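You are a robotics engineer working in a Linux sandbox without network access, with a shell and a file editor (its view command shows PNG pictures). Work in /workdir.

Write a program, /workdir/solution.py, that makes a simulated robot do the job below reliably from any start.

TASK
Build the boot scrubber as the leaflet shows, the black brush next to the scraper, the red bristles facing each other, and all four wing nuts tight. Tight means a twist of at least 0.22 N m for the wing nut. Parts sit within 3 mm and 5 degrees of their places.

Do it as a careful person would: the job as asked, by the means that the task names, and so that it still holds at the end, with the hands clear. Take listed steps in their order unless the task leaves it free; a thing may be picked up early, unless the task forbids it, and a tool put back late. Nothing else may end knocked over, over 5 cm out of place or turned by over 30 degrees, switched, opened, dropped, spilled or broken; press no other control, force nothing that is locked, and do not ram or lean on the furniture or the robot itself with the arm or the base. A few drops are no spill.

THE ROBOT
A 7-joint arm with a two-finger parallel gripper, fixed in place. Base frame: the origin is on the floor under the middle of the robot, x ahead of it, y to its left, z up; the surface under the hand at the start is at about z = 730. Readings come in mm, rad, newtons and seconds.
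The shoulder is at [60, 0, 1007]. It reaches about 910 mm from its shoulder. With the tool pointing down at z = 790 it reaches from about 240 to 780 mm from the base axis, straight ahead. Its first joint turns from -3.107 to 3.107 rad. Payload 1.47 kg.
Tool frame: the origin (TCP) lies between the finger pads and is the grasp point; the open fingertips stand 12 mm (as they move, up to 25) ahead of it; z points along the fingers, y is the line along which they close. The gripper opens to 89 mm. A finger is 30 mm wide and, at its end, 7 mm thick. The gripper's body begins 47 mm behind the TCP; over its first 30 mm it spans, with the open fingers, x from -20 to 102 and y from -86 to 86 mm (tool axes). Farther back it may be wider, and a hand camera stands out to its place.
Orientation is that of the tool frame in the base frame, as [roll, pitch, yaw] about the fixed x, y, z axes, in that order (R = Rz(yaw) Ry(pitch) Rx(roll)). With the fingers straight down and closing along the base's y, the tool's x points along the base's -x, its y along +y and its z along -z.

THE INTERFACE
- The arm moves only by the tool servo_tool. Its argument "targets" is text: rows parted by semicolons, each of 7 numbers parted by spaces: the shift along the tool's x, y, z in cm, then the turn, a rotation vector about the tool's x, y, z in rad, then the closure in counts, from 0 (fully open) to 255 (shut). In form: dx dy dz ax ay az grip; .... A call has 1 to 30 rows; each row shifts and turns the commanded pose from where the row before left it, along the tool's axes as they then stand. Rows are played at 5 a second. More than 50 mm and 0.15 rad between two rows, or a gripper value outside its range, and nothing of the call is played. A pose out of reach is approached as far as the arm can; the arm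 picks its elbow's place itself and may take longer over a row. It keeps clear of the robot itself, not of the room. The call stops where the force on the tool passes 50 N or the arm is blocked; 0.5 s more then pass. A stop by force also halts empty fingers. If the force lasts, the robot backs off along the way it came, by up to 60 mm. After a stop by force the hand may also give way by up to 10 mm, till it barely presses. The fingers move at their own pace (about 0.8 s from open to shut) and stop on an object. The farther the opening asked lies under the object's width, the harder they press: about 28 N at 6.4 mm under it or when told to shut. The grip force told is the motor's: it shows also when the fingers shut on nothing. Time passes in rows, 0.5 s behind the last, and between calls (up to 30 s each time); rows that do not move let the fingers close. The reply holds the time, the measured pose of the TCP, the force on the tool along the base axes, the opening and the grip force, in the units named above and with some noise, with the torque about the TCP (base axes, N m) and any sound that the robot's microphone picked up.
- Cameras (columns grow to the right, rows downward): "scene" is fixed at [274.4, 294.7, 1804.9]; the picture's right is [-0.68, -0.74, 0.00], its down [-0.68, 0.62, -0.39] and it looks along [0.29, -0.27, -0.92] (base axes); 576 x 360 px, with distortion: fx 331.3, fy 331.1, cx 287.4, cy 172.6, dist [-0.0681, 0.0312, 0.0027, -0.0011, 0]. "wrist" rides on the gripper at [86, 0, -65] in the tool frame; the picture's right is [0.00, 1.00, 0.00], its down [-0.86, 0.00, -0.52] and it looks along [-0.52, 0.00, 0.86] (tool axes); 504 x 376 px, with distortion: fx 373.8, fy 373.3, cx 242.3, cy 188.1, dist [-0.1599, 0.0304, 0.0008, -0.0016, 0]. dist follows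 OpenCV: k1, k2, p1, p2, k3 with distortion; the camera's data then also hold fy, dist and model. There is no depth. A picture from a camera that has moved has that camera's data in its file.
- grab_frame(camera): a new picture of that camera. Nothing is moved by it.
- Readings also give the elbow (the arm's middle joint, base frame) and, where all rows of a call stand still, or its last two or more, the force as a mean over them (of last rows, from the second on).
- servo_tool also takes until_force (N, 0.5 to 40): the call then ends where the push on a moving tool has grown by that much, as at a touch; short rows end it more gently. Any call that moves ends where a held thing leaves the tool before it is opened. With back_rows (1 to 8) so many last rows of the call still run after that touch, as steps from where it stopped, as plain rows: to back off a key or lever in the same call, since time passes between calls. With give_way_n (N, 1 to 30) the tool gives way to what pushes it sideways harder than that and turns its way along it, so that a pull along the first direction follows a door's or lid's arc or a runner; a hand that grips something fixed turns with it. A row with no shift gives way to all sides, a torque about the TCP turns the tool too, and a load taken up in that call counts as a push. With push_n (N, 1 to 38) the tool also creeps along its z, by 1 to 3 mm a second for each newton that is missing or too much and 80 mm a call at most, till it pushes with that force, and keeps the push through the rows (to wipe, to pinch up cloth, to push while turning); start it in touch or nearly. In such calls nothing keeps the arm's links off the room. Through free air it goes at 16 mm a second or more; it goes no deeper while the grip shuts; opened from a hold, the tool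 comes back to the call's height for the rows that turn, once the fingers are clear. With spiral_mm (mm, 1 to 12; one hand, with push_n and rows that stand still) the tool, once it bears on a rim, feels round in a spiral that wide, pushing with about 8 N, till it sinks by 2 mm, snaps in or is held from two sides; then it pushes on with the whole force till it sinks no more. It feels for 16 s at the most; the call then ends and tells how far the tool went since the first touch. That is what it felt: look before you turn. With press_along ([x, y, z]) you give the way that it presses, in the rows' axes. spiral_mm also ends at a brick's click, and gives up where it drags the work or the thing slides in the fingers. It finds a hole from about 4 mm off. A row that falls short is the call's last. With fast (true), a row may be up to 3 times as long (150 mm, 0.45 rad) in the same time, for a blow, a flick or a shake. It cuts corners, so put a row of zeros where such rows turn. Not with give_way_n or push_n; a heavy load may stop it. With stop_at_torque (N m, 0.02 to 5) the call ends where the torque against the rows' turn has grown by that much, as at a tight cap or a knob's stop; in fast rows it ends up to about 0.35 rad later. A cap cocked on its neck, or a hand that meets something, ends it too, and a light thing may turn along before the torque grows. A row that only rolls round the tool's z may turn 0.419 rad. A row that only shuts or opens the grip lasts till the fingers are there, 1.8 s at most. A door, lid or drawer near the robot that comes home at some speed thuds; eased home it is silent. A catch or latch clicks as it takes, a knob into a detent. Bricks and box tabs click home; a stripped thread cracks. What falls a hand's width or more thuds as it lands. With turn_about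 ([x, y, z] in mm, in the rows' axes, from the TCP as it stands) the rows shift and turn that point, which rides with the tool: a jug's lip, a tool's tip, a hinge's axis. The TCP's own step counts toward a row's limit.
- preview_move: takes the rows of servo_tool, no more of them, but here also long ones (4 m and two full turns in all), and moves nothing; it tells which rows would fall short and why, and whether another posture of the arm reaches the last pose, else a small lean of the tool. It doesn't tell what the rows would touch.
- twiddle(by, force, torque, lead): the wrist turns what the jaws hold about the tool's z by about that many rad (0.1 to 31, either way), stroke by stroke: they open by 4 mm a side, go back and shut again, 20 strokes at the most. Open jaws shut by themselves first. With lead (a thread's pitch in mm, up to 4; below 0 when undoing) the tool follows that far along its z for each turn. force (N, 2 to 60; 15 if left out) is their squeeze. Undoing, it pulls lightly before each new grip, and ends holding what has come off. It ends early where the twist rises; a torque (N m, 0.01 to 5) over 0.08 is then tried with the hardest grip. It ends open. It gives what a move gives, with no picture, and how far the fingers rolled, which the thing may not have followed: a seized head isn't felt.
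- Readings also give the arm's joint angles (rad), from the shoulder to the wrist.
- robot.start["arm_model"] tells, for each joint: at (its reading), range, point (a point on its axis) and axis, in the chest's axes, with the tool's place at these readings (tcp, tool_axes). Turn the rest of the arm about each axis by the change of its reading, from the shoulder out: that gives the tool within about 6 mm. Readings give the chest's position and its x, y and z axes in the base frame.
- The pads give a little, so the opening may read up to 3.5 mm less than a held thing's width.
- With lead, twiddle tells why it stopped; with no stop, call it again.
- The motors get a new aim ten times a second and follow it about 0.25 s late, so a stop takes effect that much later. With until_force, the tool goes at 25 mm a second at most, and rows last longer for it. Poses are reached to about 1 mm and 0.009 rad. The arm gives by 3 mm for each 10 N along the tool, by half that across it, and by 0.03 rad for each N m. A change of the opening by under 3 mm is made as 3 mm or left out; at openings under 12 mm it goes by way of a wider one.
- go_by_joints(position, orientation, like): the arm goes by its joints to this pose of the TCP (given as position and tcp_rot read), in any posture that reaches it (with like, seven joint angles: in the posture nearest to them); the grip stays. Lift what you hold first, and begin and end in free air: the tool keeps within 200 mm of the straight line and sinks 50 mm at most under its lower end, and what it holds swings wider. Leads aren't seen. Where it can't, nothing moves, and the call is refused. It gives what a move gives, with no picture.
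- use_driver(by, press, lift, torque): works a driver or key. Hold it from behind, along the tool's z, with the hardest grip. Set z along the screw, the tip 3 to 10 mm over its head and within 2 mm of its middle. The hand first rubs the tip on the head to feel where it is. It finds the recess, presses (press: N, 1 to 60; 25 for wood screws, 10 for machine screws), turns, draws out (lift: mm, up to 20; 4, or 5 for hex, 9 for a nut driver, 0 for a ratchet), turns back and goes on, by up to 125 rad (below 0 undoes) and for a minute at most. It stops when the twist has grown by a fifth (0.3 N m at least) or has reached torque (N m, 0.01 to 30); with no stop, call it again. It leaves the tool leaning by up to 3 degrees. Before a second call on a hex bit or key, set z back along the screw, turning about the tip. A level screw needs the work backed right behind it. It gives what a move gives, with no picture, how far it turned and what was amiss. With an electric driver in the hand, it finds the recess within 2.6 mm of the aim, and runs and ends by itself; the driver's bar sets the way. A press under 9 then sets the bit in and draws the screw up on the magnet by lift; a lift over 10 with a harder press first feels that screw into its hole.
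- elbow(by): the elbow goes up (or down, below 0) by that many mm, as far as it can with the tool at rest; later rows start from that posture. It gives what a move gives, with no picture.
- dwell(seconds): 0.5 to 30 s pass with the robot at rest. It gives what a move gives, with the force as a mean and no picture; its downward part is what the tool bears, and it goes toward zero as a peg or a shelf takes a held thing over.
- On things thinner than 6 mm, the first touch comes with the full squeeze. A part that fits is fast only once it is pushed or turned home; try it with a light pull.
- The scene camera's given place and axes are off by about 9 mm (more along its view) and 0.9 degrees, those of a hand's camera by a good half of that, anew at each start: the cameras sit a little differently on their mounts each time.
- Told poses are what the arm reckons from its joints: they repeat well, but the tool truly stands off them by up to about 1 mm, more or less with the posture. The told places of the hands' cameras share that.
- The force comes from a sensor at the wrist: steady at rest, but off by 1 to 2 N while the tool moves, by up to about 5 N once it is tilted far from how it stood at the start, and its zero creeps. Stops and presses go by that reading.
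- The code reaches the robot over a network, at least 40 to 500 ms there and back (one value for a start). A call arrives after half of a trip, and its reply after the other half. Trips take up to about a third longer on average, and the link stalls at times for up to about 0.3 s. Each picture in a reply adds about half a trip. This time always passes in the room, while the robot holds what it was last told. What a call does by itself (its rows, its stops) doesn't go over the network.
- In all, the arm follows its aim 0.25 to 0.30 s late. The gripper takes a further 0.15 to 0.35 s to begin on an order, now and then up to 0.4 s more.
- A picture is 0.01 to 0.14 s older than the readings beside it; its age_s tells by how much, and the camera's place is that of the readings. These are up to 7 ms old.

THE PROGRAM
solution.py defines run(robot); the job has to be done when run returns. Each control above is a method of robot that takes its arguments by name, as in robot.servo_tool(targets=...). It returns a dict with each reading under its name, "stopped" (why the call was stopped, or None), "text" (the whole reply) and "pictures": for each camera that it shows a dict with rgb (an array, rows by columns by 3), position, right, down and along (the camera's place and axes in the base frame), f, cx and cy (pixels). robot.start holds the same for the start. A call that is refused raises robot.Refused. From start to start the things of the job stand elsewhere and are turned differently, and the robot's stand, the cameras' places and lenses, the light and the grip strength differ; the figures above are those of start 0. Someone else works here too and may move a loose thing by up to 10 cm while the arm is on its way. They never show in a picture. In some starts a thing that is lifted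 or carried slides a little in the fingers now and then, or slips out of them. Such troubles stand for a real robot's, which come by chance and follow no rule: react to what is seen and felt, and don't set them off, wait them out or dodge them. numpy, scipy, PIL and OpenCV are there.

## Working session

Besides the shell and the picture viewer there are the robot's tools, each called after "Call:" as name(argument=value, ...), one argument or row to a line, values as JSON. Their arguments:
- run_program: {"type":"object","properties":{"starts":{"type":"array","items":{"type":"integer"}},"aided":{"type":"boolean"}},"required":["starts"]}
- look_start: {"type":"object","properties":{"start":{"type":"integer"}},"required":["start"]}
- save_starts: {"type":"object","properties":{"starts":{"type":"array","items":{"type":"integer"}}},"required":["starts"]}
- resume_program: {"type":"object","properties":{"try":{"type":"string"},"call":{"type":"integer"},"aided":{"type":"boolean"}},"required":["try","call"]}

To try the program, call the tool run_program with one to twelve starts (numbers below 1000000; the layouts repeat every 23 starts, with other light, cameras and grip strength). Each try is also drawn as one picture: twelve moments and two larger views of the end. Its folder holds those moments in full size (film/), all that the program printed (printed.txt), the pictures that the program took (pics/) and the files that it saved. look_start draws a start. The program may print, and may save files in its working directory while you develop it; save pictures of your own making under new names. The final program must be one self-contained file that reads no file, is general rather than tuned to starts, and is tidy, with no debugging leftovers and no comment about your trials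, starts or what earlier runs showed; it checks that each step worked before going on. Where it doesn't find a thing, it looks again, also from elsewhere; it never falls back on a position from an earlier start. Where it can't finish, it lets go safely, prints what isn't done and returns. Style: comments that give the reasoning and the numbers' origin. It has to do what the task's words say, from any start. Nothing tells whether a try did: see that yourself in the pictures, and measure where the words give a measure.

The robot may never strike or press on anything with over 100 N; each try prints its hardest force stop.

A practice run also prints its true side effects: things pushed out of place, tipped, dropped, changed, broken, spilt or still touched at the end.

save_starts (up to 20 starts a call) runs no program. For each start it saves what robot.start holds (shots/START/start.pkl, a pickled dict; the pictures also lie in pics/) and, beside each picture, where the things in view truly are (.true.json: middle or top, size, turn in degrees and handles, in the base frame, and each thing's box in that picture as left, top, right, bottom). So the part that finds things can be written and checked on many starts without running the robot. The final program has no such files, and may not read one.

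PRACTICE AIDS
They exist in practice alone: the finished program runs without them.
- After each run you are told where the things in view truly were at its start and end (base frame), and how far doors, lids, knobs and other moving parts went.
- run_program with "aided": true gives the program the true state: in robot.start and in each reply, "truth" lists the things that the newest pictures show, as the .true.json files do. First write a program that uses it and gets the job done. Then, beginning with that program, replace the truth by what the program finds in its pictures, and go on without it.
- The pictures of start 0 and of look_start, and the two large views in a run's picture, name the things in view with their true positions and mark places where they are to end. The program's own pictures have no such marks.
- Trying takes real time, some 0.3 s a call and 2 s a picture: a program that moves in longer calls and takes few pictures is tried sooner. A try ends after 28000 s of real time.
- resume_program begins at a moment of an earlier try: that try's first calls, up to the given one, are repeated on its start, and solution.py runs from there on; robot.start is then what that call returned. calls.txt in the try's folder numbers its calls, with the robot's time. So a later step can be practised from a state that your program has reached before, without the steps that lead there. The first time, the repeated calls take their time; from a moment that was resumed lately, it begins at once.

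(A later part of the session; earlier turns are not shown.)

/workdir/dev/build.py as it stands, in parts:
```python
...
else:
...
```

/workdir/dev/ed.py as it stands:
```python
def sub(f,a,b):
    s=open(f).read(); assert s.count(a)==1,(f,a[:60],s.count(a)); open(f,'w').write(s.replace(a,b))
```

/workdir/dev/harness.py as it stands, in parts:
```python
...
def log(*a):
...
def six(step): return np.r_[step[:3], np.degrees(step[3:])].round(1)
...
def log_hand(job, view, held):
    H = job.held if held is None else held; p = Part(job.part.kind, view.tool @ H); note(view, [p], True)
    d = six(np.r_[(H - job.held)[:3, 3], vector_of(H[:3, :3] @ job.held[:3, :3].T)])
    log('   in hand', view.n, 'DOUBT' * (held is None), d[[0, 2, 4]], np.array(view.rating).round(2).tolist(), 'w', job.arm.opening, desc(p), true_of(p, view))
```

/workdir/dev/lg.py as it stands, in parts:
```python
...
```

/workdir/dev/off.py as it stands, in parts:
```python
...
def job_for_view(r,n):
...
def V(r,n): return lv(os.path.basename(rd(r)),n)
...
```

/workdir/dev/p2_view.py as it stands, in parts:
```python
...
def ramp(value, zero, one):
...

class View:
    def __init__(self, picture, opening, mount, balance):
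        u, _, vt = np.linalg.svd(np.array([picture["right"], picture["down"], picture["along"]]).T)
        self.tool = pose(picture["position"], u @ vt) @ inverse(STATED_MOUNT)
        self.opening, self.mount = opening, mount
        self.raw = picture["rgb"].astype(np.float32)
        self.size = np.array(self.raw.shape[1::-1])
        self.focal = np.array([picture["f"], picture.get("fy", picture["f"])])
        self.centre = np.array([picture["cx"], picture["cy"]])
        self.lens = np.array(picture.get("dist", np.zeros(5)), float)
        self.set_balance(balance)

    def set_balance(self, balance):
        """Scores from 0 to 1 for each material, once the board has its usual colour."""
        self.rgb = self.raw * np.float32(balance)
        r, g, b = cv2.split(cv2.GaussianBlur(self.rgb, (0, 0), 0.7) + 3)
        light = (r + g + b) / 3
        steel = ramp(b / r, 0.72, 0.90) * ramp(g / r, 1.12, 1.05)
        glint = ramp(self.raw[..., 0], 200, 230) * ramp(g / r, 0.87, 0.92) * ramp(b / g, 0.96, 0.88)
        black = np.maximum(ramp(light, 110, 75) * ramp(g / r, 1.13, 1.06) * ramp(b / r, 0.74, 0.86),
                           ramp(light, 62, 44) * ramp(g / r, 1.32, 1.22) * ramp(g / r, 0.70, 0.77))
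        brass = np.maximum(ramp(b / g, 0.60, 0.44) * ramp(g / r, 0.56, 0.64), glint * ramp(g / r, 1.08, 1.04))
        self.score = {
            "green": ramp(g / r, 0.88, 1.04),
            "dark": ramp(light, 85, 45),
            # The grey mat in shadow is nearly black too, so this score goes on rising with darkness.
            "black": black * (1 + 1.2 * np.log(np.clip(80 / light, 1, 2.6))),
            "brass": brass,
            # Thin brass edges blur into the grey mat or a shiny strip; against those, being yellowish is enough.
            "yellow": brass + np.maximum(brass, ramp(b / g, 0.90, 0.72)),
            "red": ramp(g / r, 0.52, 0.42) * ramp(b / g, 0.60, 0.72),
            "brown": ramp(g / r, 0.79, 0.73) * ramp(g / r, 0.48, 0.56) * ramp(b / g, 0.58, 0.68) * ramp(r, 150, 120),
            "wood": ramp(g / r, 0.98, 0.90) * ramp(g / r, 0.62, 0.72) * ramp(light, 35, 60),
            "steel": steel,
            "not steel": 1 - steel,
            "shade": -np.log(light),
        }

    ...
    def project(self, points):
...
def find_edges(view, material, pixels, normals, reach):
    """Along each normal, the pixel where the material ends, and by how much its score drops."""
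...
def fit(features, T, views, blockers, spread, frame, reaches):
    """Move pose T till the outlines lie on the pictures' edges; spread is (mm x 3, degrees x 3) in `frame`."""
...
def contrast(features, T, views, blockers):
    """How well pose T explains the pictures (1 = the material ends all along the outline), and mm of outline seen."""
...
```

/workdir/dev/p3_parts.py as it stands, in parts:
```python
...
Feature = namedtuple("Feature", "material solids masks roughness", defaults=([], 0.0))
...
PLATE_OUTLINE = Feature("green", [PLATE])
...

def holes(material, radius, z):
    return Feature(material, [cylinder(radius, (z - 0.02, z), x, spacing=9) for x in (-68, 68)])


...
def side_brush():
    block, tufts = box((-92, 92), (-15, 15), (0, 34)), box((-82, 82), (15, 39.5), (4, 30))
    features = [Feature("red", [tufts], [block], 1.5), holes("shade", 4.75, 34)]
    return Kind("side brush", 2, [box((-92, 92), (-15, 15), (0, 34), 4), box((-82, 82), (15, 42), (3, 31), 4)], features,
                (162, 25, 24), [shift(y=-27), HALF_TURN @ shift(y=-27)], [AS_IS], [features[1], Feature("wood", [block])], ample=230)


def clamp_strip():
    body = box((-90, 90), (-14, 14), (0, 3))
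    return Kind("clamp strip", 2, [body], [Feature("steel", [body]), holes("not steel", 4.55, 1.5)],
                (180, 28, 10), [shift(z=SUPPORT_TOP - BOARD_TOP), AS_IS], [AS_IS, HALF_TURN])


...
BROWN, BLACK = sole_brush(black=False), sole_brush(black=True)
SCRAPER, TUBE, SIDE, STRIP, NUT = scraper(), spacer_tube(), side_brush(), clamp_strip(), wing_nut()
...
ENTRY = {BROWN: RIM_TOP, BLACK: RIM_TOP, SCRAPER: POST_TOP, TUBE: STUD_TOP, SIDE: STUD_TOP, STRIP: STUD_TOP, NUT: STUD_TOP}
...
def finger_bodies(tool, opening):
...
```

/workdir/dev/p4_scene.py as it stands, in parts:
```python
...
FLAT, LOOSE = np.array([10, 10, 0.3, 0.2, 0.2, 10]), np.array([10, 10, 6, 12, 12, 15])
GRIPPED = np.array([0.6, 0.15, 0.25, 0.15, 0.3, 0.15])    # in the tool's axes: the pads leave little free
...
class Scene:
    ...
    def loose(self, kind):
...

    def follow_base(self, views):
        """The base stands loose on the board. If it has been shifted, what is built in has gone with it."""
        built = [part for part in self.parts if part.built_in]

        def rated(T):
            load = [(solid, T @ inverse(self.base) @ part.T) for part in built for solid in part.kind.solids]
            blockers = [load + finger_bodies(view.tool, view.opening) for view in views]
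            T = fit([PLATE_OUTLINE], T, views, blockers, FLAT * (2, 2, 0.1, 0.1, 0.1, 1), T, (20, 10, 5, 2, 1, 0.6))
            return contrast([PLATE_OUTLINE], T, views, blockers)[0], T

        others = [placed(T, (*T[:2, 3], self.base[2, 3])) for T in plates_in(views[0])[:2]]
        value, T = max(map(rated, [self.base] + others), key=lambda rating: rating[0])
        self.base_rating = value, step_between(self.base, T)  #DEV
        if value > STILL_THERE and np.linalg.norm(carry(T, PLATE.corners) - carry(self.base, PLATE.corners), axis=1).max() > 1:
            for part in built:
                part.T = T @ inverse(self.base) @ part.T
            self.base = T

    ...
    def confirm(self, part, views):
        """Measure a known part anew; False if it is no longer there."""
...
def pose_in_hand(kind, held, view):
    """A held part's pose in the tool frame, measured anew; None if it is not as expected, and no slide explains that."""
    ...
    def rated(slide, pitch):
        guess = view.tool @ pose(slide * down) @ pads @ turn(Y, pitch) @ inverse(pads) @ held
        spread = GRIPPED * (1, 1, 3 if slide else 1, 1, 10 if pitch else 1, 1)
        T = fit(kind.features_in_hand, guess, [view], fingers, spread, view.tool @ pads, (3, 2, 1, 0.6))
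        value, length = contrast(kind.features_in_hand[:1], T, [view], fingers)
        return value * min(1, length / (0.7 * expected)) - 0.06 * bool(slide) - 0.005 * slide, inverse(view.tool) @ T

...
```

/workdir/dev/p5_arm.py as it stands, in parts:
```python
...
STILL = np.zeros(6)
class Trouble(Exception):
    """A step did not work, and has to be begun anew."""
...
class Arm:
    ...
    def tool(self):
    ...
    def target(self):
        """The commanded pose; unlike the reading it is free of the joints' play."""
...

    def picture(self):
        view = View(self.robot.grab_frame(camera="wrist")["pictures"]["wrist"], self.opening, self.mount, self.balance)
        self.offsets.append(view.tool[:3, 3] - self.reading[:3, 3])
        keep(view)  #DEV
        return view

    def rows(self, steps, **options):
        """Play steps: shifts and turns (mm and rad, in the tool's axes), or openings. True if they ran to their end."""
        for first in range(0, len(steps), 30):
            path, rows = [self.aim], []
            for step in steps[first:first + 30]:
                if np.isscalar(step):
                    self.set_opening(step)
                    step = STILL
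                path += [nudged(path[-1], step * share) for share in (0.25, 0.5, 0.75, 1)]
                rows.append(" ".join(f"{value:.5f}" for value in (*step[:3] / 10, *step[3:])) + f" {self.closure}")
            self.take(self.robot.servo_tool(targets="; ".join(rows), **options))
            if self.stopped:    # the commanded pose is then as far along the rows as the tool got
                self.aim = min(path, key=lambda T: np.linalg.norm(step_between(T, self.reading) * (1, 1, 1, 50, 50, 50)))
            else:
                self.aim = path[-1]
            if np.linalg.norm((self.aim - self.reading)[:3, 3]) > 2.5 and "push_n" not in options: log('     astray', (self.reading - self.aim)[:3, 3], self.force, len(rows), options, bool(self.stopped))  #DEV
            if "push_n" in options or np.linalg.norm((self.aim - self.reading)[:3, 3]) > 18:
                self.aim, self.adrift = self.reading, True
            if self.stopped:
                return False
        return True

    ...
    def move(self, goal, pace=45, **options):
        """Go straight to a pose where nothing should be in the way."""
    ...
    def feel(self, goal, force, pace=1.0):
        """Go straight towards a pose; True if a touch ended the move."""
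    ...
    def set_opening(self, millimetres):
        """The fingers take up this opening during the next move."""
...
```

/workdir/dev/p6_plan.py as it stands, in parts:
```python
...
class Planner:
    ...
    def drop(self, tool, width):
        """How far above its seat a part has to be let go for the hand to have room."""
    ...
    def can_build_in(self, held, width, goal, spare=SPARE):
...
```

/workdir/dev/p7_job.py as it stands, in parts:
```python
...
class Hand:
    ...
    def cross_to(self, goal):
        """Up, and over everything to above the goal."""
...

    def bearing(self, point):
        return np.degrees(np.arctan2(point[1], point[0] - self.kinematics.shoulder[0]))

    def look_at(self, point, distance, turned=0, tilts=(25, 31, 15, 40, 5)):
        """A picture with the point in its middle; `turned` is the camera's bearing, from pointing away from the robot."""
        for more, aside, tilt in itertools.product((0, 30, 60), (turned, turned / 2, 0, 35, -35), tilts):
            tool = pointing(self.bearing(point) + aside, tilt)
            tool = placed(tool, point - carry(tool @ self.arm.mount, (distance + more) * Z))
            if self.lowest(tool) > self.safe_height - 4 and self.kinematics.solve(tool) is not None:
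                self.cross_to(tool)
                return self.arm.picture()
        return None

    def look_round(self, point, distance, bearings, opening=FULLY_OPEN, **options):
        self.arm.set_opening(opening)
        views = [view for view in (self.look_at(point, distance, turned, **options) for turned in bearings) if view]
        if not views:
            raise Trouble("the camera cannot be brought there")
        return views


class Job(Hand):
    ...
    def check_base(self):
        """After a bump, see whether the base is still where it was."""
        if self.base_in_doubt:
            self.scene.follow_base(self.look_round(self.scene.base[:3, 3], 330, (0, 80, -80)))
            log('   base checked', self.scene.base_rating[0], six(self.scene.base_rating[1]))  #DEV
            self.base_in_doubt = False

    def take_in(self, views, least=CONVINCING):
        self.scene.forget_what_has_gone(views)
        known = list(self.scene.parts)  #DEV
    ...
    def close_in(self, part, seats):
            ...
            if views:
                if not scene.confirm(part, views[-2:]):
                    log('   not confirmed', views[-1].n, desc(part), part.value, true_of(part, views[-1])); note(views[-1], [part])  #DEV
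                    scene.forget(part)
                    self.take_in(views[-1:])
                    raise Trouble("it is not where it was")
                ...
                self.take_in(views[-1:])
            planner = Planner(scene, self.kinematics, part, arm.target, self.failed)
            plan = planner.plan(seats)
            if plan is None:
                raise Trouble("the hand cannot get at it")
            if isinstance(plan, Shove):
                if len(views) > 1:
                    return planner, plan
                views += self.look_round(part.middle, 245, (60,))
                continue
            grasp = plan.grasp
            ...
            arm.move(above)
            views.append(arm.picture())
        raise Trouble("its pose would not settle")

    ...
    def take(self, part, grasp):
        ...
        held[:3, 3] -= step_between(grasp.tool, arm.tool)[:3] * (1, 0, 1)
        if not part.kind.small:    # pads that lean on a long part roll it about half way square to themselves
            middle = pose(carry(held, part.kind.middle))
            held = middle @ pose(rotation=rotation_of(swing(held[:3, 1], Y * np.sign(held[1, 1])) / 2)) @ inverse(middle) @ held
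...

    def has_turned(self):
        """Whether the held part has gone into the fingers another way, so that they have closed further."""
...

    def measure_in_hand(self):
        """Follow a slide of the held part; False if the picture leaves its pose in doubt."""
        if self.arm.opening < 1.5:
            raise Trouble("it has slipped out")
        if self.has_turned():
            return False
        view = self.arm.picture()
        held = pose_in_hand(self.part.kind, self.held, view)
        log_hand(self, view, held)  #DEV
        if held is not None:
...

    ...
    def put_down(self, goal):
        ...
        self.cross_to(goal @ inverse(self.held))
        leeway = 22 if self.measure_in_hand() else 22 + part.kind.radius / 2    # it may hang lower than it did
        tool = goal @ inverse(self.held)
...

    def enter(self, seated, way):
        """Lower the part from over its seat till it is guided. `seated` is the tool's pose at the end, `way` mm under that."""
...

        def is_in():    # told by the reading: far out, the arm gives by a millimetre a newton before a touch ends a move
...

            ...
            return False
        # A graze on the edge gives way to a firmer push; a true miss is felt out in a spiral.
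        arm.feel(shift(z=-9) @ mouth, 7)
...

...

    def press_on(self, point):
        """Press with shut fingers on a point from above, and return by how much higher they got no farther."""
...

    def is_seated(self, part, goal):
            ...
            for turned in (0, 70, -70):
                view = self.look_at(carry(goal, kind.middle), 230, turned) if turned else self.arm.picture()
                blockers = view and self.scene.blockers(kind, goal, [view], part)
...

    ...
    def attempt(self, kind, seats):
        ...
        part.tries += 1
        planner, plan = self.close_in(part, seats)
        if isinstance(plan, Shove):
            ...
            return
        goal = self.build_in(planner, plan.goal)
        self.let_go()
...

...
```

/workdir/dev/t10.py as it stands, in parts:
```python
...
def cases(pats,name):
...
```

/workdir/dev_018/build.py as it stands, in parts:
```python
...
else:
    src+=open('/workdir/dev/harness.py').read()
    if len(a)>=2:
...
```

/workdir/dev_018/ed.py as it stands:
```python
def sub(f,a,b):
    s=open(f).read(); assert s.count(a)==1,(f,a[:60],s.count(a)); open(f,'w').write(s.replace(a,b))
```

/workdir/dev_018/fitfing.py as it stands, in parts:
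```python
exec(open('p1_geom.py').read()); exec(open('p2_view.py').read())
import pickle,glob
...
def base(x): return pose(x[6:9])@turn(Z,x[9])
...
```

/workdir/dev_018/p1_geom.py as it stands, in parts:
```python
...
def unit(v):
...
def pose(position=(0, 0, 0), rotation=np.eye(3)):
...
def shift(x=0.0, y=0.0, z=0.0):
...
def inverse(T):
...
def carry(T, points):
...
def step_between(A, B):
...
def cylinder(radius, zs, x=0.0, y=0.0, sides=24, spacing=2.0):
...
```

View /workdir/pics/t.png

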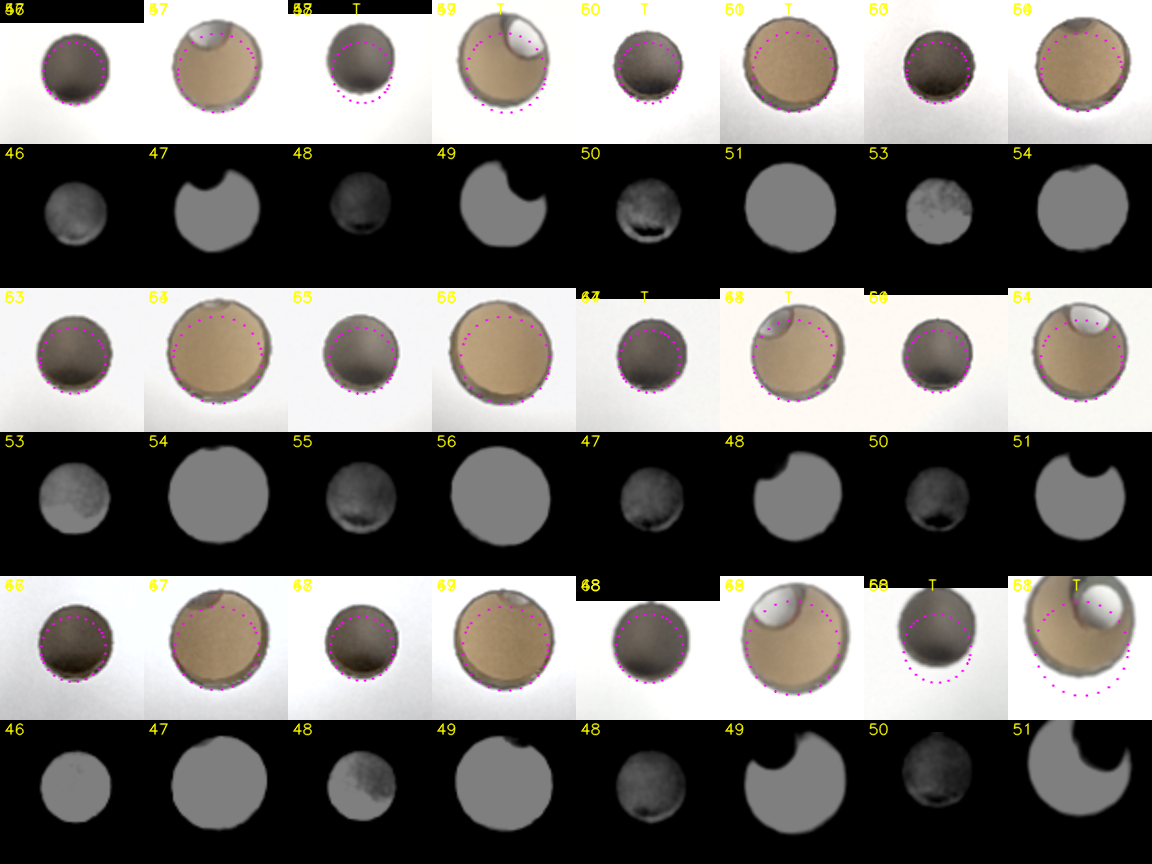

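```bash
cd /workdir/dev; cat > t2.py <<'EOF'
from t10 import *
C=list(cases(['018','019'],'clamp strip'))
R=[]
for c in C:
  row=[]
  for n in (c['seen'],c['hand'][0]):
    v=V(c['run'],n); p=min([q for q in v.parts if q.kind is STRIP],key=lambda q:np.linalg.norm(q.middle-v.tool[:3,3]))
    x=min((-68,68),key=lambda x:np.linalg.norm(carry(p.T,(x,0,3))-v.eye))
    z=np.array([0,0,4.9])
    a=np.arange(0,2*np.pi,.15); U=np.c_[np.cos(a),np.sin(a),0*a]
    for reach in (16,8,4):
        P=np.array([x+z[0],z[1],3])+z[2]*U
        px=v.project(carry(p.T,P)); N=unit(v.project(carry(p.T,P+.1*U))-px)
        E,d=find_edges(v,'shade',px,N,reach); k=d>.3
        z=least_squares(lambda z:((v.project(carry(p.T,np.array([x+z[0],z[1],3])+z[2]*U))-E)*N).sum(1)[k],z,loss='cauchy').x if 'least_squares' in globals() else __import__('scipy.optimize').optimize.least_squares(lambda z:((v.project(carry(p.T,np.array([x+z[0],z[1],3])+z[2]*U))-E)*N).sum(1)[k],z,loss='cauchy').x
    row+=[z[0]*np.sign(x),z[1],z[2],k.mean()]
  print(c['run'],c['touch'],np.round(row,2)); R.append(row)
print(np.median(R,0))
EOF
python3 t2.py
```

```text
018_10 0 [ 0.94 -0.15  5.16  1.    1.17 -0.15  5.25  1.  ]
018_10 1 [ 1.07 -0.07  5.19  1.    1.26  0.08  5.29  1.  ]
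018_13 0 [ 0.91 -0.14  5.1   1.    1.   -0.03  5.14  1.  ]
018_13 1 [ 1.15 -0.08  5.12  1.    1.03  0.48  5.16  1.  ]
018_15 1 [ 0.78 -0.08  5.05  1.    1.08 -0.17  5.18  1.  ]
018_15 1 [ 0.87 -0.02  5.08  1.    1.15  0.08  5.24  1.  ]
018_16 0 [ 1.07 -0.08  5.07  1.    1.07 -0.1   5.18  1.  ]
018_16 0 [ 1.04 -0.03  5.07  1.    1.2   0.05  5.23  1.  ]
018_2 1 [ 0.63 -0.01  5.14  1.    1.1   0.23  5.2   1.  ]
018_2 0 [ 0.93 -0.24  5.11  1.    1.22 -0.09  5.24  1.  ]
018_4 0 [ 0.93 -0.15  5.15  1.    1.14 -0.12  5.22  1.  ]
018_4 1 [1.83 0.19 5.22 0.36 1.66 0.21 5.15 0.55]
018_7 1 [ 0.97 -0.02  5.15  1.    1.11  0.09  5.23  1.  ]
018_7 0 [ 0.8  -0.17  5.1   1.    0.99 -0.21  5.18  0.93]
019_57 0 [ 0.78 -0.19  5.08  1.    1.01  0.06  5.19  1.  ]
019_57 1 [ 2.21 -0.02  5.12  1.    1.67  0.13  5.24  1.  ]
019_60 1 [ 1.3  -0.07  5.14  1.    1.24  0.13  5.25  1.  ]
019_60 0 [ 1.16 -0.15  5.12  1.    1.28 -0.13  5.25  1.  ]
019_63 0 [ 1.15 -0.14  5.13  1.    1.28 -0.13  5.23  1.  ]
019_63 0 [ 1.25 -0.07  5.15  1.    1.12  0.28  5.2   1.  ]
019_64 1 [ 1.12 -0.16  5.13  1.    1.13 -0.28  5.19  1.  ]
019_64 0 [ 1.16 -0.14  5.16  1.    1.28  0.09  5.27  1.  ]
019_67 0 [ 1.18 -0.21  5.13  1.    1.25 -0.13  5.25  1.  ]
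019_67 0 [ 1.24 -0.08  5.16  1.    1.29  0.09  5.27  1.  ]
019_68 0 [ 1.04 -0.09  5.11  0.83  1.1  -0.13  5.24  1.  ]
019_68 7 [ 2.9  -0.04  5.12  0.79  2.82  0.1   5.22  0.79]
[ 1.07 -0.08  5.12  1.    1.16  0.05  5.23  1.  ]
```

```bash
cd /workdir/dev; cat > t2.py <<'EOF'
from ed import sub
sub('p3_parts.py','''def holes(material, radius, z):
    return Feature(material, [cylinder(radius, (z - 0.02, z), x, spacing=9) for x in (-68, 68)])''','''def holes(radius, z):
    return Feature("shade", [cylinder(radius, (z - 0.02, z), x, spacing=9) for x in (-68, 68)])''')
sub('p3_parts.py','holes("shade", 4.75, 34)','holes(4.75, 34)')
sub('p3_parts.py','holes("not steel", 4.55, 1.5)','holes(5.15, 3)')
sub('p2_view.py','''        steel = ramp(b / r, 0.72, 0.90) * ramp(g / r, 1.12, 1.05)
''','')
sub('p2_view.py','''            "steel": steel,
            "not steel": 1 - steel,
''','''            "steel": ramp(b / r, 0.72, 0.90) * ramp(g / r, 1.12, 1.05),
''')
sub('p4_scene.py','''        spread = GRIPPED * (1, 1, 3 if slide else 1, 1, 10 if pitch else 1, 1)
''','''        spread = GRIPPED * (2.5 if kind in (SIDE, STRIP) else 1, 1, 3 if slide else 1, 1, 10 if pitch else 1, 1)
''')
sub('p7_job.py','''        if not part.kind.small:    # pads that lean on a long part roll it about half way square to themselves
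''','''        if part.kind in (BROWN, BLACK):    # pads that lean on a brush roll it about half way square to themselves
''')
EOF
python3 t2.py; cat > t2.py <<'EOF'
from t10 import *
for name,K in (('clamp strip',STRIP),('side brush',SIDE)):
 for c in cases(['018','019'],name):
    s=V(c['run'],c['seen']); q=min([q for q in s.parts if q.kind is K],key=lambda q:np.linalg.norm(q.middle-s.tool[:3,3]))
    job=job_for_view(c['run'],c['seen']); part=min(job.scene.loose(K),key=lambda p:np.linalg.norm(p.middle-q.middle))
    ok=job.scene.confirm(part,[s]) if K is STRIP else True
    if K is SIDE: part.T=q.T; part.value=0
    d=carry(inverse(q.T),part.T[:3,3])*np.sign(q.T[:3,0]@s.tool[:3,0])
    v=V(c['run'],c['hand'][0]); p=v.parts[0]; held=inverse(v.tool)@p.T
    H=pose_in_hand(K,held,v)
    e=(H-held)[:3,3] if H is not None else None
    T=fit(K.features_in_hand,p.T,[v],[finger_bodies(v.tool,v.opening)],np.array([2,.5,1,5,1,.3]),pose(p.middle,v.tool[:3,:3]),(3,2,1,.6))
    print(c['run'],c['plan'],c['touch'],ok,part.value,d.round(1),'hand',None if e is None else e.round(1),np.round(v.rating,2),'free roll',six(step_between(v.tool,T@inverse(held)))[3])
EOF
python3 t2.py
```

```text
018_10  final yaw 0 tilt -0 roll 8 0 True [0.93, 0.93] [ 0.9 -0.   0.1] hand [ 1.  -0.   0.1] [188.     0.97] free roll 2.2
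018_10  final yaw 0 tilt -0 roll -8 1 True [0.91, 0.91] [ 1.  -0.   0.2] hand [1.2 0.  0.1] [184.     0.71] free roll -2.0
018_13  final yaw -180 tilt -0 roll -8 0 True [0.96, 0.96] [ 0.8  0.  -0. ] hand [0.8 0.  0.4] [200.     0.99] free roll -3.0
018_13  final yaw 0 tilt -0 roll -8 1 True [0.9, 0.9] [ 1.1  0.  -0.1] hand [ 1.1  0.  -0.1] [204.     0.69] free roll -5.4
018_15  final yaw -0 tilt 0 roll 8 1 True [0.92, 0.92] [ 0.7 -0.  -0. ] hand [0.9 0.  0.3] [188.     0.88] free roll 2.9
018_15  final yaw -0 tilt -0 roll -8 1 True [0.88, 0.88] [ 0.8 -0.   0. ] hand [1.  0.  0.1] [188.     0.75] free roll -2.0
018_16  final yaw -180 tilt -0 roll -8 0 True [0.93, 0.93] [1.1 0.  0.2] hand [1.1 0.  0.1] [172.     0.96] free roll -2.3
018_16  final yaw 0 tilt -0 roll -8 0 True [0.91, 0.91] [ 1.   0.  -0.3] hand [1.2 0.  0.1] [170.     0.74] free roll -1.2
018_2  final yaw 0 tilt -0 roll -8 1 True [0.92, 0.92] [ 0.2  0.1 -0.5] hand [ 0.9 -0.   0.3] [184.     0.66] free roll -2.2
018_2  final yaw 0 tilt -0 roll 8 0 True [0.83, 0.83] [ 0.9 -0.1 -0.1] hand [ 1.1 -0.   0.2] [184.     0.92] free roll 2.2
018_4  final yaw -180 tilt -0 roll -8 0 True [0.89, 0.89] [ 0.9  0.  -0.1] hand [ 1.  -0.   0.3] [218.     0.98] free roll -3.3
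018_4  final yaw 0 tilt 0 roll -8 1 True [0.92, 0.92] [1.6 0.  0.2] hand [1.5 0.  0.4] [212.     0.54] free roll -3.6
018_7  final yaw 0 tilt -0 roll -8 1 True [0.88, 0.88] [ 0.9 -0.  -0. ] hand [0.9 0.  0.2] [188.     0.69] free roll -2.9
018_7  final yaw 0 tilt 0 roll 8 0 True [0.8, 0.8] [ 0.8 -0.  -0. ] hand [0.9 0.  0.3] [192.     0.79] free roll 3.9
019_57  final yaw 0 tilt -0 roll 8 0 True [0.92, 0.92] [ 0.7 -0.   0. ] hand [ 0.9 -0.1  0.4] [204.     0.94] free roll 3.5
019_57  final yaw 0 tilt -0 roll -8 1 True [0.93, 0.93] [ 2.2 -0.   0.1] hand [1.7 0.  0.1] [200.     0.68] free roll -3.4
019_60  final yaw 0 tilt -0 roll -8 1 True [0.94, 0.94] [ 1.3 -0.  -0.2] hand [ 1.1 -0.   0.2] [176.     0.73] free roll -3.1
019_60  final yaw 0 tilt -0 roll 8 0 True [0.88, 0.88] [ 1.2 -0.  -0.2] hand [ 1.1 -0.   0.2] [182.     0.97] free roll 1.9
019_63  final yaw 0 tilt -0 roll 8 0 True [0.92, 0.92] [ 1.2 -0.  -0.2] hand [ 1.2 -0.   0.2] [164.     0.98] free roll 2.3
019_63  final yaw 0 tilt -0 roll -8 0 True [0.91, 0.91] [ 1.2  0.  -0.2] hand [ 1.  -0.   0.2] [164.     0.55] free roll -2.7
019_64  final yaw 0 tilt -0 roll 8 1 True [0.95, 0.95] [ 1.1 -0.   0. ] hand [0.9 0.  0.4] [192.     0.91] free roll 3.4
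019_64  final yaw 0 tilt -0 roll -8 0 True [0.89, 0.89] [ 1.1 -0.1  0.1] hand [1.3 0.  0.1] [192.     0.68] free roll -1.2
019_67  final yaw -0 tilt -0 roll 8 0 True [0.94, 0.94] [ 1.2 -0.1 -0.2] hand [ 1.1 -0.   0.2] [170.     0.97] free roll 3.0
019_67  final yaw -0 tilt -0 roll -8 0 True [0.96, 0.96] [ 1.2  0.  -0.3] hand [1.2 0.  0.1] [172.     0.81] free roll -2.2
019_68  final yaw 0 tilt -0 roll 8 0 True [0.92, 0.92] [ 1.  -0.  -0.1] hand [ 1.1 -0.   0.2] [160.     0.96] free roll 3.0
019_68  final yaw 0 tilt -0 roll -8 7 True [0.89, 0.89] [ 2.9 -0.   0.1] hand [2.7 0.  0.1] [162.     0.74] free roll -1.8
018_10  final yaw 0 tilt 0 roll 0 0 True 0 [-0. -0. -0.] hand [-0.1  0.   0. ] [52.  1.] free roll -0.3
018_10  final yaw -0 tilt 5 roll -0 0 True 0 [0. 0. 0.] hand [0. 0. 0.] [52.    0.89] free roll 0.5
018_13  final yaw 0 tilt 0 roll 0 0 True 0 [-0. -0. -0.] hand [-0.1  0.   0. ] [52.  1.] free roll -0.3
018_13  final yaw 0 tilt 0 roll 0 1 True 0 [-0. -0. -0.] hand [-0.  -0.   0.1] [52.    0.99] free roll -0.5
018_15  final yaw -0 tilt 0 roll -0 0 True 0 [-0. -0. -0.] hand [-0.  0.  0.] [52.    0.96] free roll -0.1
018_15  final yaw -23 tilt 5 roll -0 0 True 0 [0. 0. 0.] hand [-0.4  0.2  0.2] [52.    0.91] free roll 1.0
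018_16  final yaw 0 tilt -0 roll -0 0 True 0 [ 0. -0. -0.] hand [-0.   0.  -0.1] [52.    0.98] free roll 0.2
018_16  final yaw 0 tilt -0 roll -0 0 True 0 [-0. -0. -0.] hand [ 0.  0. -0.] [52.    0.94] free roll -0.3
018_2  final yaw 0 tilt 0 roll -0 0 True 0 [-0. -0. -0.] hand [ 0.2  0.  -0. ] [52.  1.] free roll 0.3
018_2  final yaw -180 tilt -10 roll -0 0 True 0 [0. 0. 0.] hand [-0.1 -0.   0.1] [52.  1.] free roll 0.2
018_4  final yaw 0 tilt 0 roll -0 0 True 0 [-0.  0. -0.] hand [ 0.  -0.1  0.2] [52.  1.] free roll 0.8
018_4  final yaw 0 tilt -0 roll -0 0 True 0 [-0. -0. -0.] hand [ 0.1 -0.1  0.2] [52.  1.] free roll 0.7
018_7  final yaw 0 tilt 0 roll -0 0 True 0 [-0. -0. -0.] hand [ 0.1  0.  -0.1] [52.    0.95] free roll 0.3
018_7  final yaw -180 tilt -10 roll 0 0 True 0 [0. 0. 0.] hand [-0.1  0.2  0.3] [52.  1.] free roll -0.4
018_8  final yaw -10 tilt 4 roll -4 10 True 0 [-0. -0. -0.] hand [ 0.3  0.  -0.1] [52.    0.99] free roll 0.0
019_57  final yaw 0 tilt -0 roll -0 0 True 0 [-0. -0. -0.] hand [-0.  0.  0.] [52.    0.98] free roll 0.2
019_57  final yaw -180 tilt -5 roll 0 0 True 0 [0. 0. 0.] hand [-0.1  0.  -0. ] [52.  1.] free roll 0.2
019_60  final yaw 1 tilt 10 roll -0 0 True 0 [-0. -0. -0.] hand [-0.6 -0.4  0.2] [52.    0.95] free roll 0.4Traceback (most recent call last):
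  File "/workdir/dev/t2.py", line 5, in <module>
    job=job_for_view(c['run'],c['seen']); part=min(job.scene.loose(K),key=lambda p:np.linalg.norm(p.middle-q.middle))
                                               ~~~^^^^^^^^^^^^^^^^^^^^^^^^^^^^^^^^^^^^^^^^^^^^^^^^^^^^^^^^^^^^^^^^^^^
ValueError: min() iterable argument is empty
```

```bash
cd /workdir/dev; cat > t2.py <<'EOF'
from t10 import *
for name in ('sole brush','scraper','tube','side brush','strip','wing nut'):
  R=[]
  for c in list(cases(['019'],name))+list(cases(['018_start7','018_start15'],name)):
    v=V(c['run'],c['hand'][0]); p=v.parts[0]
    job=job_for_view(c['run'],c['hand'][0]); sc=job.scene
    bl=[p.bodies+[b for q in sc.parts if q.built_in for b in q.bodies]+finger_bodies(v.tool,v.opening)]
    val,ln=contrast([PLATE_OUTLINE],sc.base,[v],bl)
    T=fit([PLATE_OUTLINE],sc.base,[v],bl,FLAT*(.3,.3,.1,.1,.1,.1),sc.base,(6,3,1.5,.6))
    v2,_=contrast([PLATE_OUTLINE],T,[v],bl)
    off=[contrast([PLATE_OUTLINE],shift(*d)@sc.base,[v],bl)[0] for d in ((5,5),(-5,5),(30,-30))]
    R.append((val,ln,v2,*(T-sc.base)[:2,3],*off))
  R=np.array(R); print(name,len(R)); print(np.percentile(R,(0,10,50,90,100),axis=0))
EOF
python3 t2.py
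```

```text
sole brush 30
[[  0.4   46.     0.72  -0.62  -0.92   0.     0.     0.  ]
 [  0.74  57.8    0.76  -0.33  -0.55   0.     0.     0.  ]
 [  0.87 114.     0.88  -0.1    0.02   0.02   0.02   0.  ]
 [  0.98 214.6    0.98   0.3    0.48   0.05   0.05   0.01]
 [  1.   230.     1.     0.45   1.9    0.08   0.07   0.03]]
scraper 10
[[  0.9  104.     0.94  -0.42  -0.75   0.     0.     0.  ]
 [  0.94 127.4    0.95  -0.06  -0.7    0.     0.     0.  ]
 [  0.96 151.     0.97   0.13  -0.37   0.01   0.     0.  ]
 [  0.99 170.6    0.99   0.41   0.13   0.03   0.02   0.  ]
 [  0.99 176.     1.     0.73   0.32   0.04   0.02   0.01]]
tube 37
[[  0.85  84.     0.86  -1.46  -0.5    0.     0.     0.  ]
 [  0.89  84.     0.87  -0.98  -0.27   0.     0.     0.  ]
 [  0.94 116.     0.92   0.14   0.     0.02   0.02   0.01]
 [  0.98 215.2    0.98   0.6    0.39   0.03   0.04   0.02]
 [  1.   238.     0.99   1.23   0.58   0.04   0.05   0.05]]
side brush 16
[[ 0.    0.    0.   -0.34 -0.37  0.    0.    0.  ]
 [ 0.    0.    0.   -0.14 -0.28  0.    0.    0.  ]
 [ 0.35 10.    0.36  0.    0.    0.    0.02  0.  ]
 [ 0.76 24.    0.78  0.25  0.2   0.    0.17  0.  ]
 [ 0.91 68.    0.91  0.95  0.75  0.01  0.17  0.  ]]
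strip 16
[[ 0.    0.    0.   -0.01 -0.38  0.    0.    0.  ]
 [ 0.    0.    0.   -0.   -0.14  0.    0.    0.  ]
 [ 0.    0.    0.    0.    0.    0.    0.    0.  ]
 [ 0.99 75.    0.98  0.    0.3   0.    0.    0.  ]
 [ 1.   80.    1.    0.    0.5   0.    0.    0.  ]]
wing nut 30
[[  0.41   4.     0.41  -1.3   -0.5    0.     0.     0.  ]
 [  0.87  60.     0.87  -0.58  -0.3    0.     0.     0.  ]
 [  0.96 104.     0.94   0.17   0.02   0.01   0.01   0.  ]
 [  1.   200.2    1.     0.48   0.37   0.03   0.04   0.  ]
 [  1.   212.     1.     0.72   0.83   0.04   0.05   0.11]]
```

```bash
cd /workdir/dev; cat > t2.py <<'EOF'
from ed import sub
sub('p5_arm.py','''            if "push_n" in options or np.linalg.norm((self.aim - self.reading)[:3, 3]) > 18:
                self.aim, self.adrift = self.reading, True
''','''            if self.adrift or "push_n" in options or np.linalg.norm((self.aim - self.reading)[:3, 3]) > 18:
                self.aim, self.adrift = self.reading, True
''')
sub('p4_scene.py','''    def follow_base(self, views):
        """The base stands loose on the board. If it has been shifted, what is built in has gone with it."""
        built = [part for part in self.parts if part.built_in]

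        def rated(T):
            load = [(solid, T @ inverse(self.base) @ part.T) for part in built for solid in part.kind.solids]
            blockers = [load + finger_bodies(view.tool, view.opening) for view in views]
''','''    def over_base(self, T, view):
        """What may hide the plate's outline if the base is at pose T."""
        built = [(solid, T @ inverse(self.base) @ part.T) for part in self.parts if part.built_in for solid in part.kind.solids]
        return built + view.load + finger_bodies(view.tool, view.opening)

    def base_has_moved(self, view):
        value, length = contrast([PLATE_OUTLINE], self.base, [view], [self.over_base(self.base, view)])
        return length > 50 and value < 0.3    # 5 mm off its place it scores under 0.1

    def follow_base(self, views):
        """The base stands loose on the board. If it has been shifted, what is built in has gone with it."""
        def rated(T):
            blockers = [self.over_base(T, view) for view in views]
''')
sub('p4_scene.py','''            for part in built:
                part.T = T @ inverse(self.base) @ part.T
''','''            for part in self.parts:
                part.T = T @ inverse(self.base) @ part.T if part.built_in else part.T
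''')
sub('p2_view.py','''        self.opening, self.mount = opening, mount
''','''        self.opening, self.mount = opening, mount
        self.load = []    # the bodies of a part that is in the fingers
''')
sub('p7_job.py','''    def bearing(self, point):''','''    def picture(self):
        view = self.arm.picture()
        if self.part is not None:
            view.load = [(solid, view.tool @ self.held) for solid in self.part.kind.solids]
        return view

    def bearing(self, point):''')
sub('p7_job.py','''                self.cross_to(tool)
                return self.arm.picture()''','''                self.cross_to(tool)
                return self.picture()''')
sub('p7_job.py','''        self.arm.set_opening(opening)
        views = [view''','''        self.arm.set_opening(opening if self.part is None else 0)
        views = [view''')
sub('p7_job.py','''            views.append(arm.picture())''','''            views.append(self.picture())''')
sub('p7_job.py','''if turned else self.arm.picture()''','''if turned else self.picture()''')
sub('p7_job.py','''    def measure_in_hand(self):
        """Follow a slide of the held part; False if the picture leaves its pose in doubt."""
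        if self.arm.opening < 1.5:
            raise Trouble("it has slipped out")
        if self.has_turned():
            return False
        view = self.arm.picture()
        held = pose_in_hand(self.part.kind, self.held, view)
''','''    def measure_in_hand(self, view):
        """Follow a slide of the held part; False if the picture leaves its pose in doubt."""
        if self.arm.opening < 1.5:
            raise Trouble("it has slipped out")
        held = None if self.has_turned() else pose_in_hand(self.part.kind, self.held, view)
''')
sub('p7_job.py','''22 if self.measure_in_hand() else''','''22 if self.measure_in_hand(self.picture()) else''')
s=open('p7_job.py').read()
a=s.index('        # A graze on the edge gives way'); b=s.index('    def press_on')
s=s[:a]+'''        # A graze on the edge gives way to a firmer push, or to a steady one; a true miss is felt out in a spiral.
        arm.feel(shift(z=-9) @ mouth, 7)
        log('   firmer', arm.tool[2, 3] - mouth[2, 3], 'f', arm.force, 'stopped' * bool(arm.stopped))  #DEV
        for search in ({}, {"spiral_mm": 4}):
            if not is_in():
                self.base_in_doubt |= bool(search)
                arm.rows([STILL] * 6, push_n=8, press_along=(arm.tool[:3, :3].T @ -Z).round(4).tolist(), **search)
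                log('   spiral to' if search else '   pushed to', (arm.tool - seated)[:3, 3], 'way', way, arm.stopped)  #DEV
        # Far off its aim, a small part has only slid down beside the stud.
        return is_in() and np.linalg.norm((arm.tool - seated)[:2, 3]) < (4.8 if kind.small else 8)

    def build_in(self, goal):
        """Lower the held part into a seat, and return its pose there."""
        arm, scene, kind, as_taken = self.arm, self.scene, self.part.kind, self.held
        seat, way = inverse(scene.base) @ goal, scene.base[2, 3] + ENTRY[kind] - carry(goal, kind.corners)[:, 2].min()
        for count, (dx, dy) in enumerate(AIMS if kind in (SIDE, STRIP) else AIMS[:5]):
            self.check_base()
            goal, planner = scene.base @ seat, Planner(scene, self.kinematics, self.part, arm.target)
            self.cross_to(shift(z=way) @ goal @ inverse(self.held))
            view = self.picture()
            in_doubt = not self.measure_in_hand(view) and (count > 3 or self.has_turned())
            if in_doubt or not planner.can_build_in(self.held, self.width, goal, spare=0):
                break
            if count == 0 and scene.base_has_moved(view):
                log('   base has moved')  #DEV
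                self.base_in_doubt = True
                continue
            seated = shift(dx, dy) @ goal @ inverse(self.held)
            arm.move(shift(z=way + 15) @ seated)
            if self.enter(seated, way):
                # A slide in the fingers is not always seen rightly, so the hand feels on as far as it would have without.
                depth = min(T[2, 3] + planner.drop(T, self.width) for T in (seated, goal @ inverse(as_taken)))
                if arm.tool[2, 3] > depth + 2:
                    arm.feel(shift(z=depth + 1 - arm.target[2, 3]) @ arm.target, 14, 4)
                log('   lowered', (arm.tool - seated)[:3, 3], 'drop', depth - seated[2, 3], 'f', arm.force, 'stopped' * bool(arm.stopped))  #DEV
                return goal
        self.base_in_doubt = True
        raise Trouble("it would not go in")

'''+s[b:]
open('p7_job.py','w').write(s)
sub('p7_job.py','''            planner = Planner(scene, self.kinematics, part, arm.target, self.failed)
            plan = planner.plan(seats)
''','''            plan = Planner(scene, self.kinematics, part, arm.target, self.failed).plan(seats)
''')
sub('p7_job.py','''                if len(views) > 1:
                    return planner, plan''','''                if len(views) > 1:
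                    return plan''')
sub('p7_job.py','''                return planner, plan
''','''                return plan
''')
sub('p7_job.py','planner, plan = self.close_in','plan = self.close_in')
sub('p7_job.py','self.build_in(planner, plan.goal)','self.build_in(plan.goal)')
sub('harness.py',"np.array(view.rating).round(2)","np.array(getattr(view, 'rating', ())).round(2)")
EOF
python3 t2.py; python3 lg.py 018_8 500 590 | cut -c1-170 | head -20; awk '$2>116 && $2<125' /workdir/runs/019_start68/trace.txt | cut -c1-220
```

```text
501.8 seen 65 side [661.5 397.3 759.8] y170 t6 xz -4 [0.72 0.88] | [659 398 758] y-101 t0
503.9 plan final y-10 t4 r-4 w 57 75 cost 0 -> [684.7 234 784.7] y0 t0 r0
508.6 grip 57.3 off [0.3 0.4 0] f [0.6 -0.3 0.9]
511.5 in hand 66 [0.2 8.8 2.5] [0.28 52 1] w 57.3 side [683.9 220.1 869.8] y180 t2 xz -2 | [682 219 877] y-90 t4
516.3 touch at -0.35 f [0 -0.2 0] t [3 -4 0]
518 in hand 67 [0.2 0 -0.1] [0.99 52] w 56.8 side [684.8 220.4 878.5] y180 t0 | [683 220 886] y-90 t6
522.6 touch at -0.62 f [0.6 0.2 0.2] t [2 -10 0]
525.8 in hand 68 [-0.2 0 0] [0.98 52] w 56.8 side [684.4 220.7 878.8] y-180 t0 | [683 220 886] y-90 t6
530.3 touch at -0.89 f [0.3 -0.2 0.1] t [2 -6 0]
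532 in hand 69 [0 0 0] [0.98 52] w 56.8 side [684.3 220.7 879.1] y-180 t0 | [683 220 886] y-90 t6
536.4 touch at -0.74 f [0.3 -0.1 0.2] t [2 -3 1]
538.1 in hand 70 [0 0 0] [0.98 52] w 56.8 side [683.9 221.1 879.6] y-180 t0 | [682 220 887] y-90 t6
542.7 touch at -0.76 f [0.3 -0.3 1.3] t [3 -7 0]
545.1 in hand 71 [0 0 0] [0.98 52] w 56.8 side [684.5 220.1 877.8] y-180 t0 | [683 219 885] y-90 t6
550.2 touch at -0.81 f [0.3 -0.3 0.2] t [4 0 1]
551 astray [-1.6 -0.2 -3.7] [0.6 -0.2 -2.4] 1 {} False
551.8 in hand 72 [0 0 0] [0.98 52] w 56.8 side [684.5 220.8 878.5] y-180 t0 | [683 220 886] y-90 t6
556.1 touch at -0.78 f [0.6 -0.1 0.6] t [3 -9 0]
558.5 in hand 73 [0 0 0] [0.98 52] w 56.8 side [683.9 220.7 877.9] y-180 t0 | [683 220 885] y-90 t6
562.5 touch at -0.23 f [0.1 -0.4 0.4] t [4 -3 0]
63 117.8 servo_tool 1 {} [783.2, -307.4, 777.7] f [-0.3, -0.6, 2.8] t [0.1, -0.04, 0.06] w 40.7 27.7 q [-0.31, 1.18, -0.09, 0.87, -0.22, 0.75, 1.38]  []
64 118.6 servo_tool 1 {} [783.2, -307.4, 777.7] f [-0.1, -0.6, 3.1] t [0.11, -0.03, 0.06] w 40.7 27.7 q [-0.31, 1.18, -0.09, 0.87, -0.22, 0.75, 1.38]  []
65 120.2 servo_tool 5 {} [776.9, -305.3, 899.2] f [-0.8, -0.7, -0.4] t [0.12, -0.08, 0.06] w 40.7 27.5 q [-0.32, 0.99, -0.05, 0.87, -0.24, 0.95, 1.33]  []
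66 124.5 go_by_joints  {} [392.6, -77.3, 897.0] f [0.4, -0.1, -1.9] t [0.05, 0.05, 0.01] w 40.7 27.9 q [-0.41, -0.31, -0.02, 2.59, 0.45, 0.95, -1.61]  []
```

```bash
cd /workdir/dev; cat > t2.py <<'EOF'
from ed import sub
sub('p7_job.py','''        for count, (dx, dy) in enumerate(AIMS if kind in (SIDE, STRIP) else AIMS[:5]):
            self.check_base()
''','''        aims = iter(AIMS)
        for count in range(len(AIMS) if kind in (SIDE, STRIP) else 5):
            if self.check_base():
                aims = iter(AIMS)
''')
sub('p7_job.py','seated = shift(dx, dy) @ goal','seated = shift(*next(aims)) @ goal')
sub('p7_job.py','''        """After a bump, see whether the base is still where it was."""
        if self.base_in_doubt:
''','''        """After a bump, see where the base is. True if it has moved."""
        before = self.scene.base
        if self.base_in_doubt:
''')
sub('p7_job.py','''            self.base_in_doubt = False

''','''            self.base_in_doubt = False
        return self.scene.base is not before

''')
EOF
python3 t2.py; python3 build.py dev; python3 -m pyflakes /workdir/solution.py 2>/dev/null | head
```

```text
2085 lines
```

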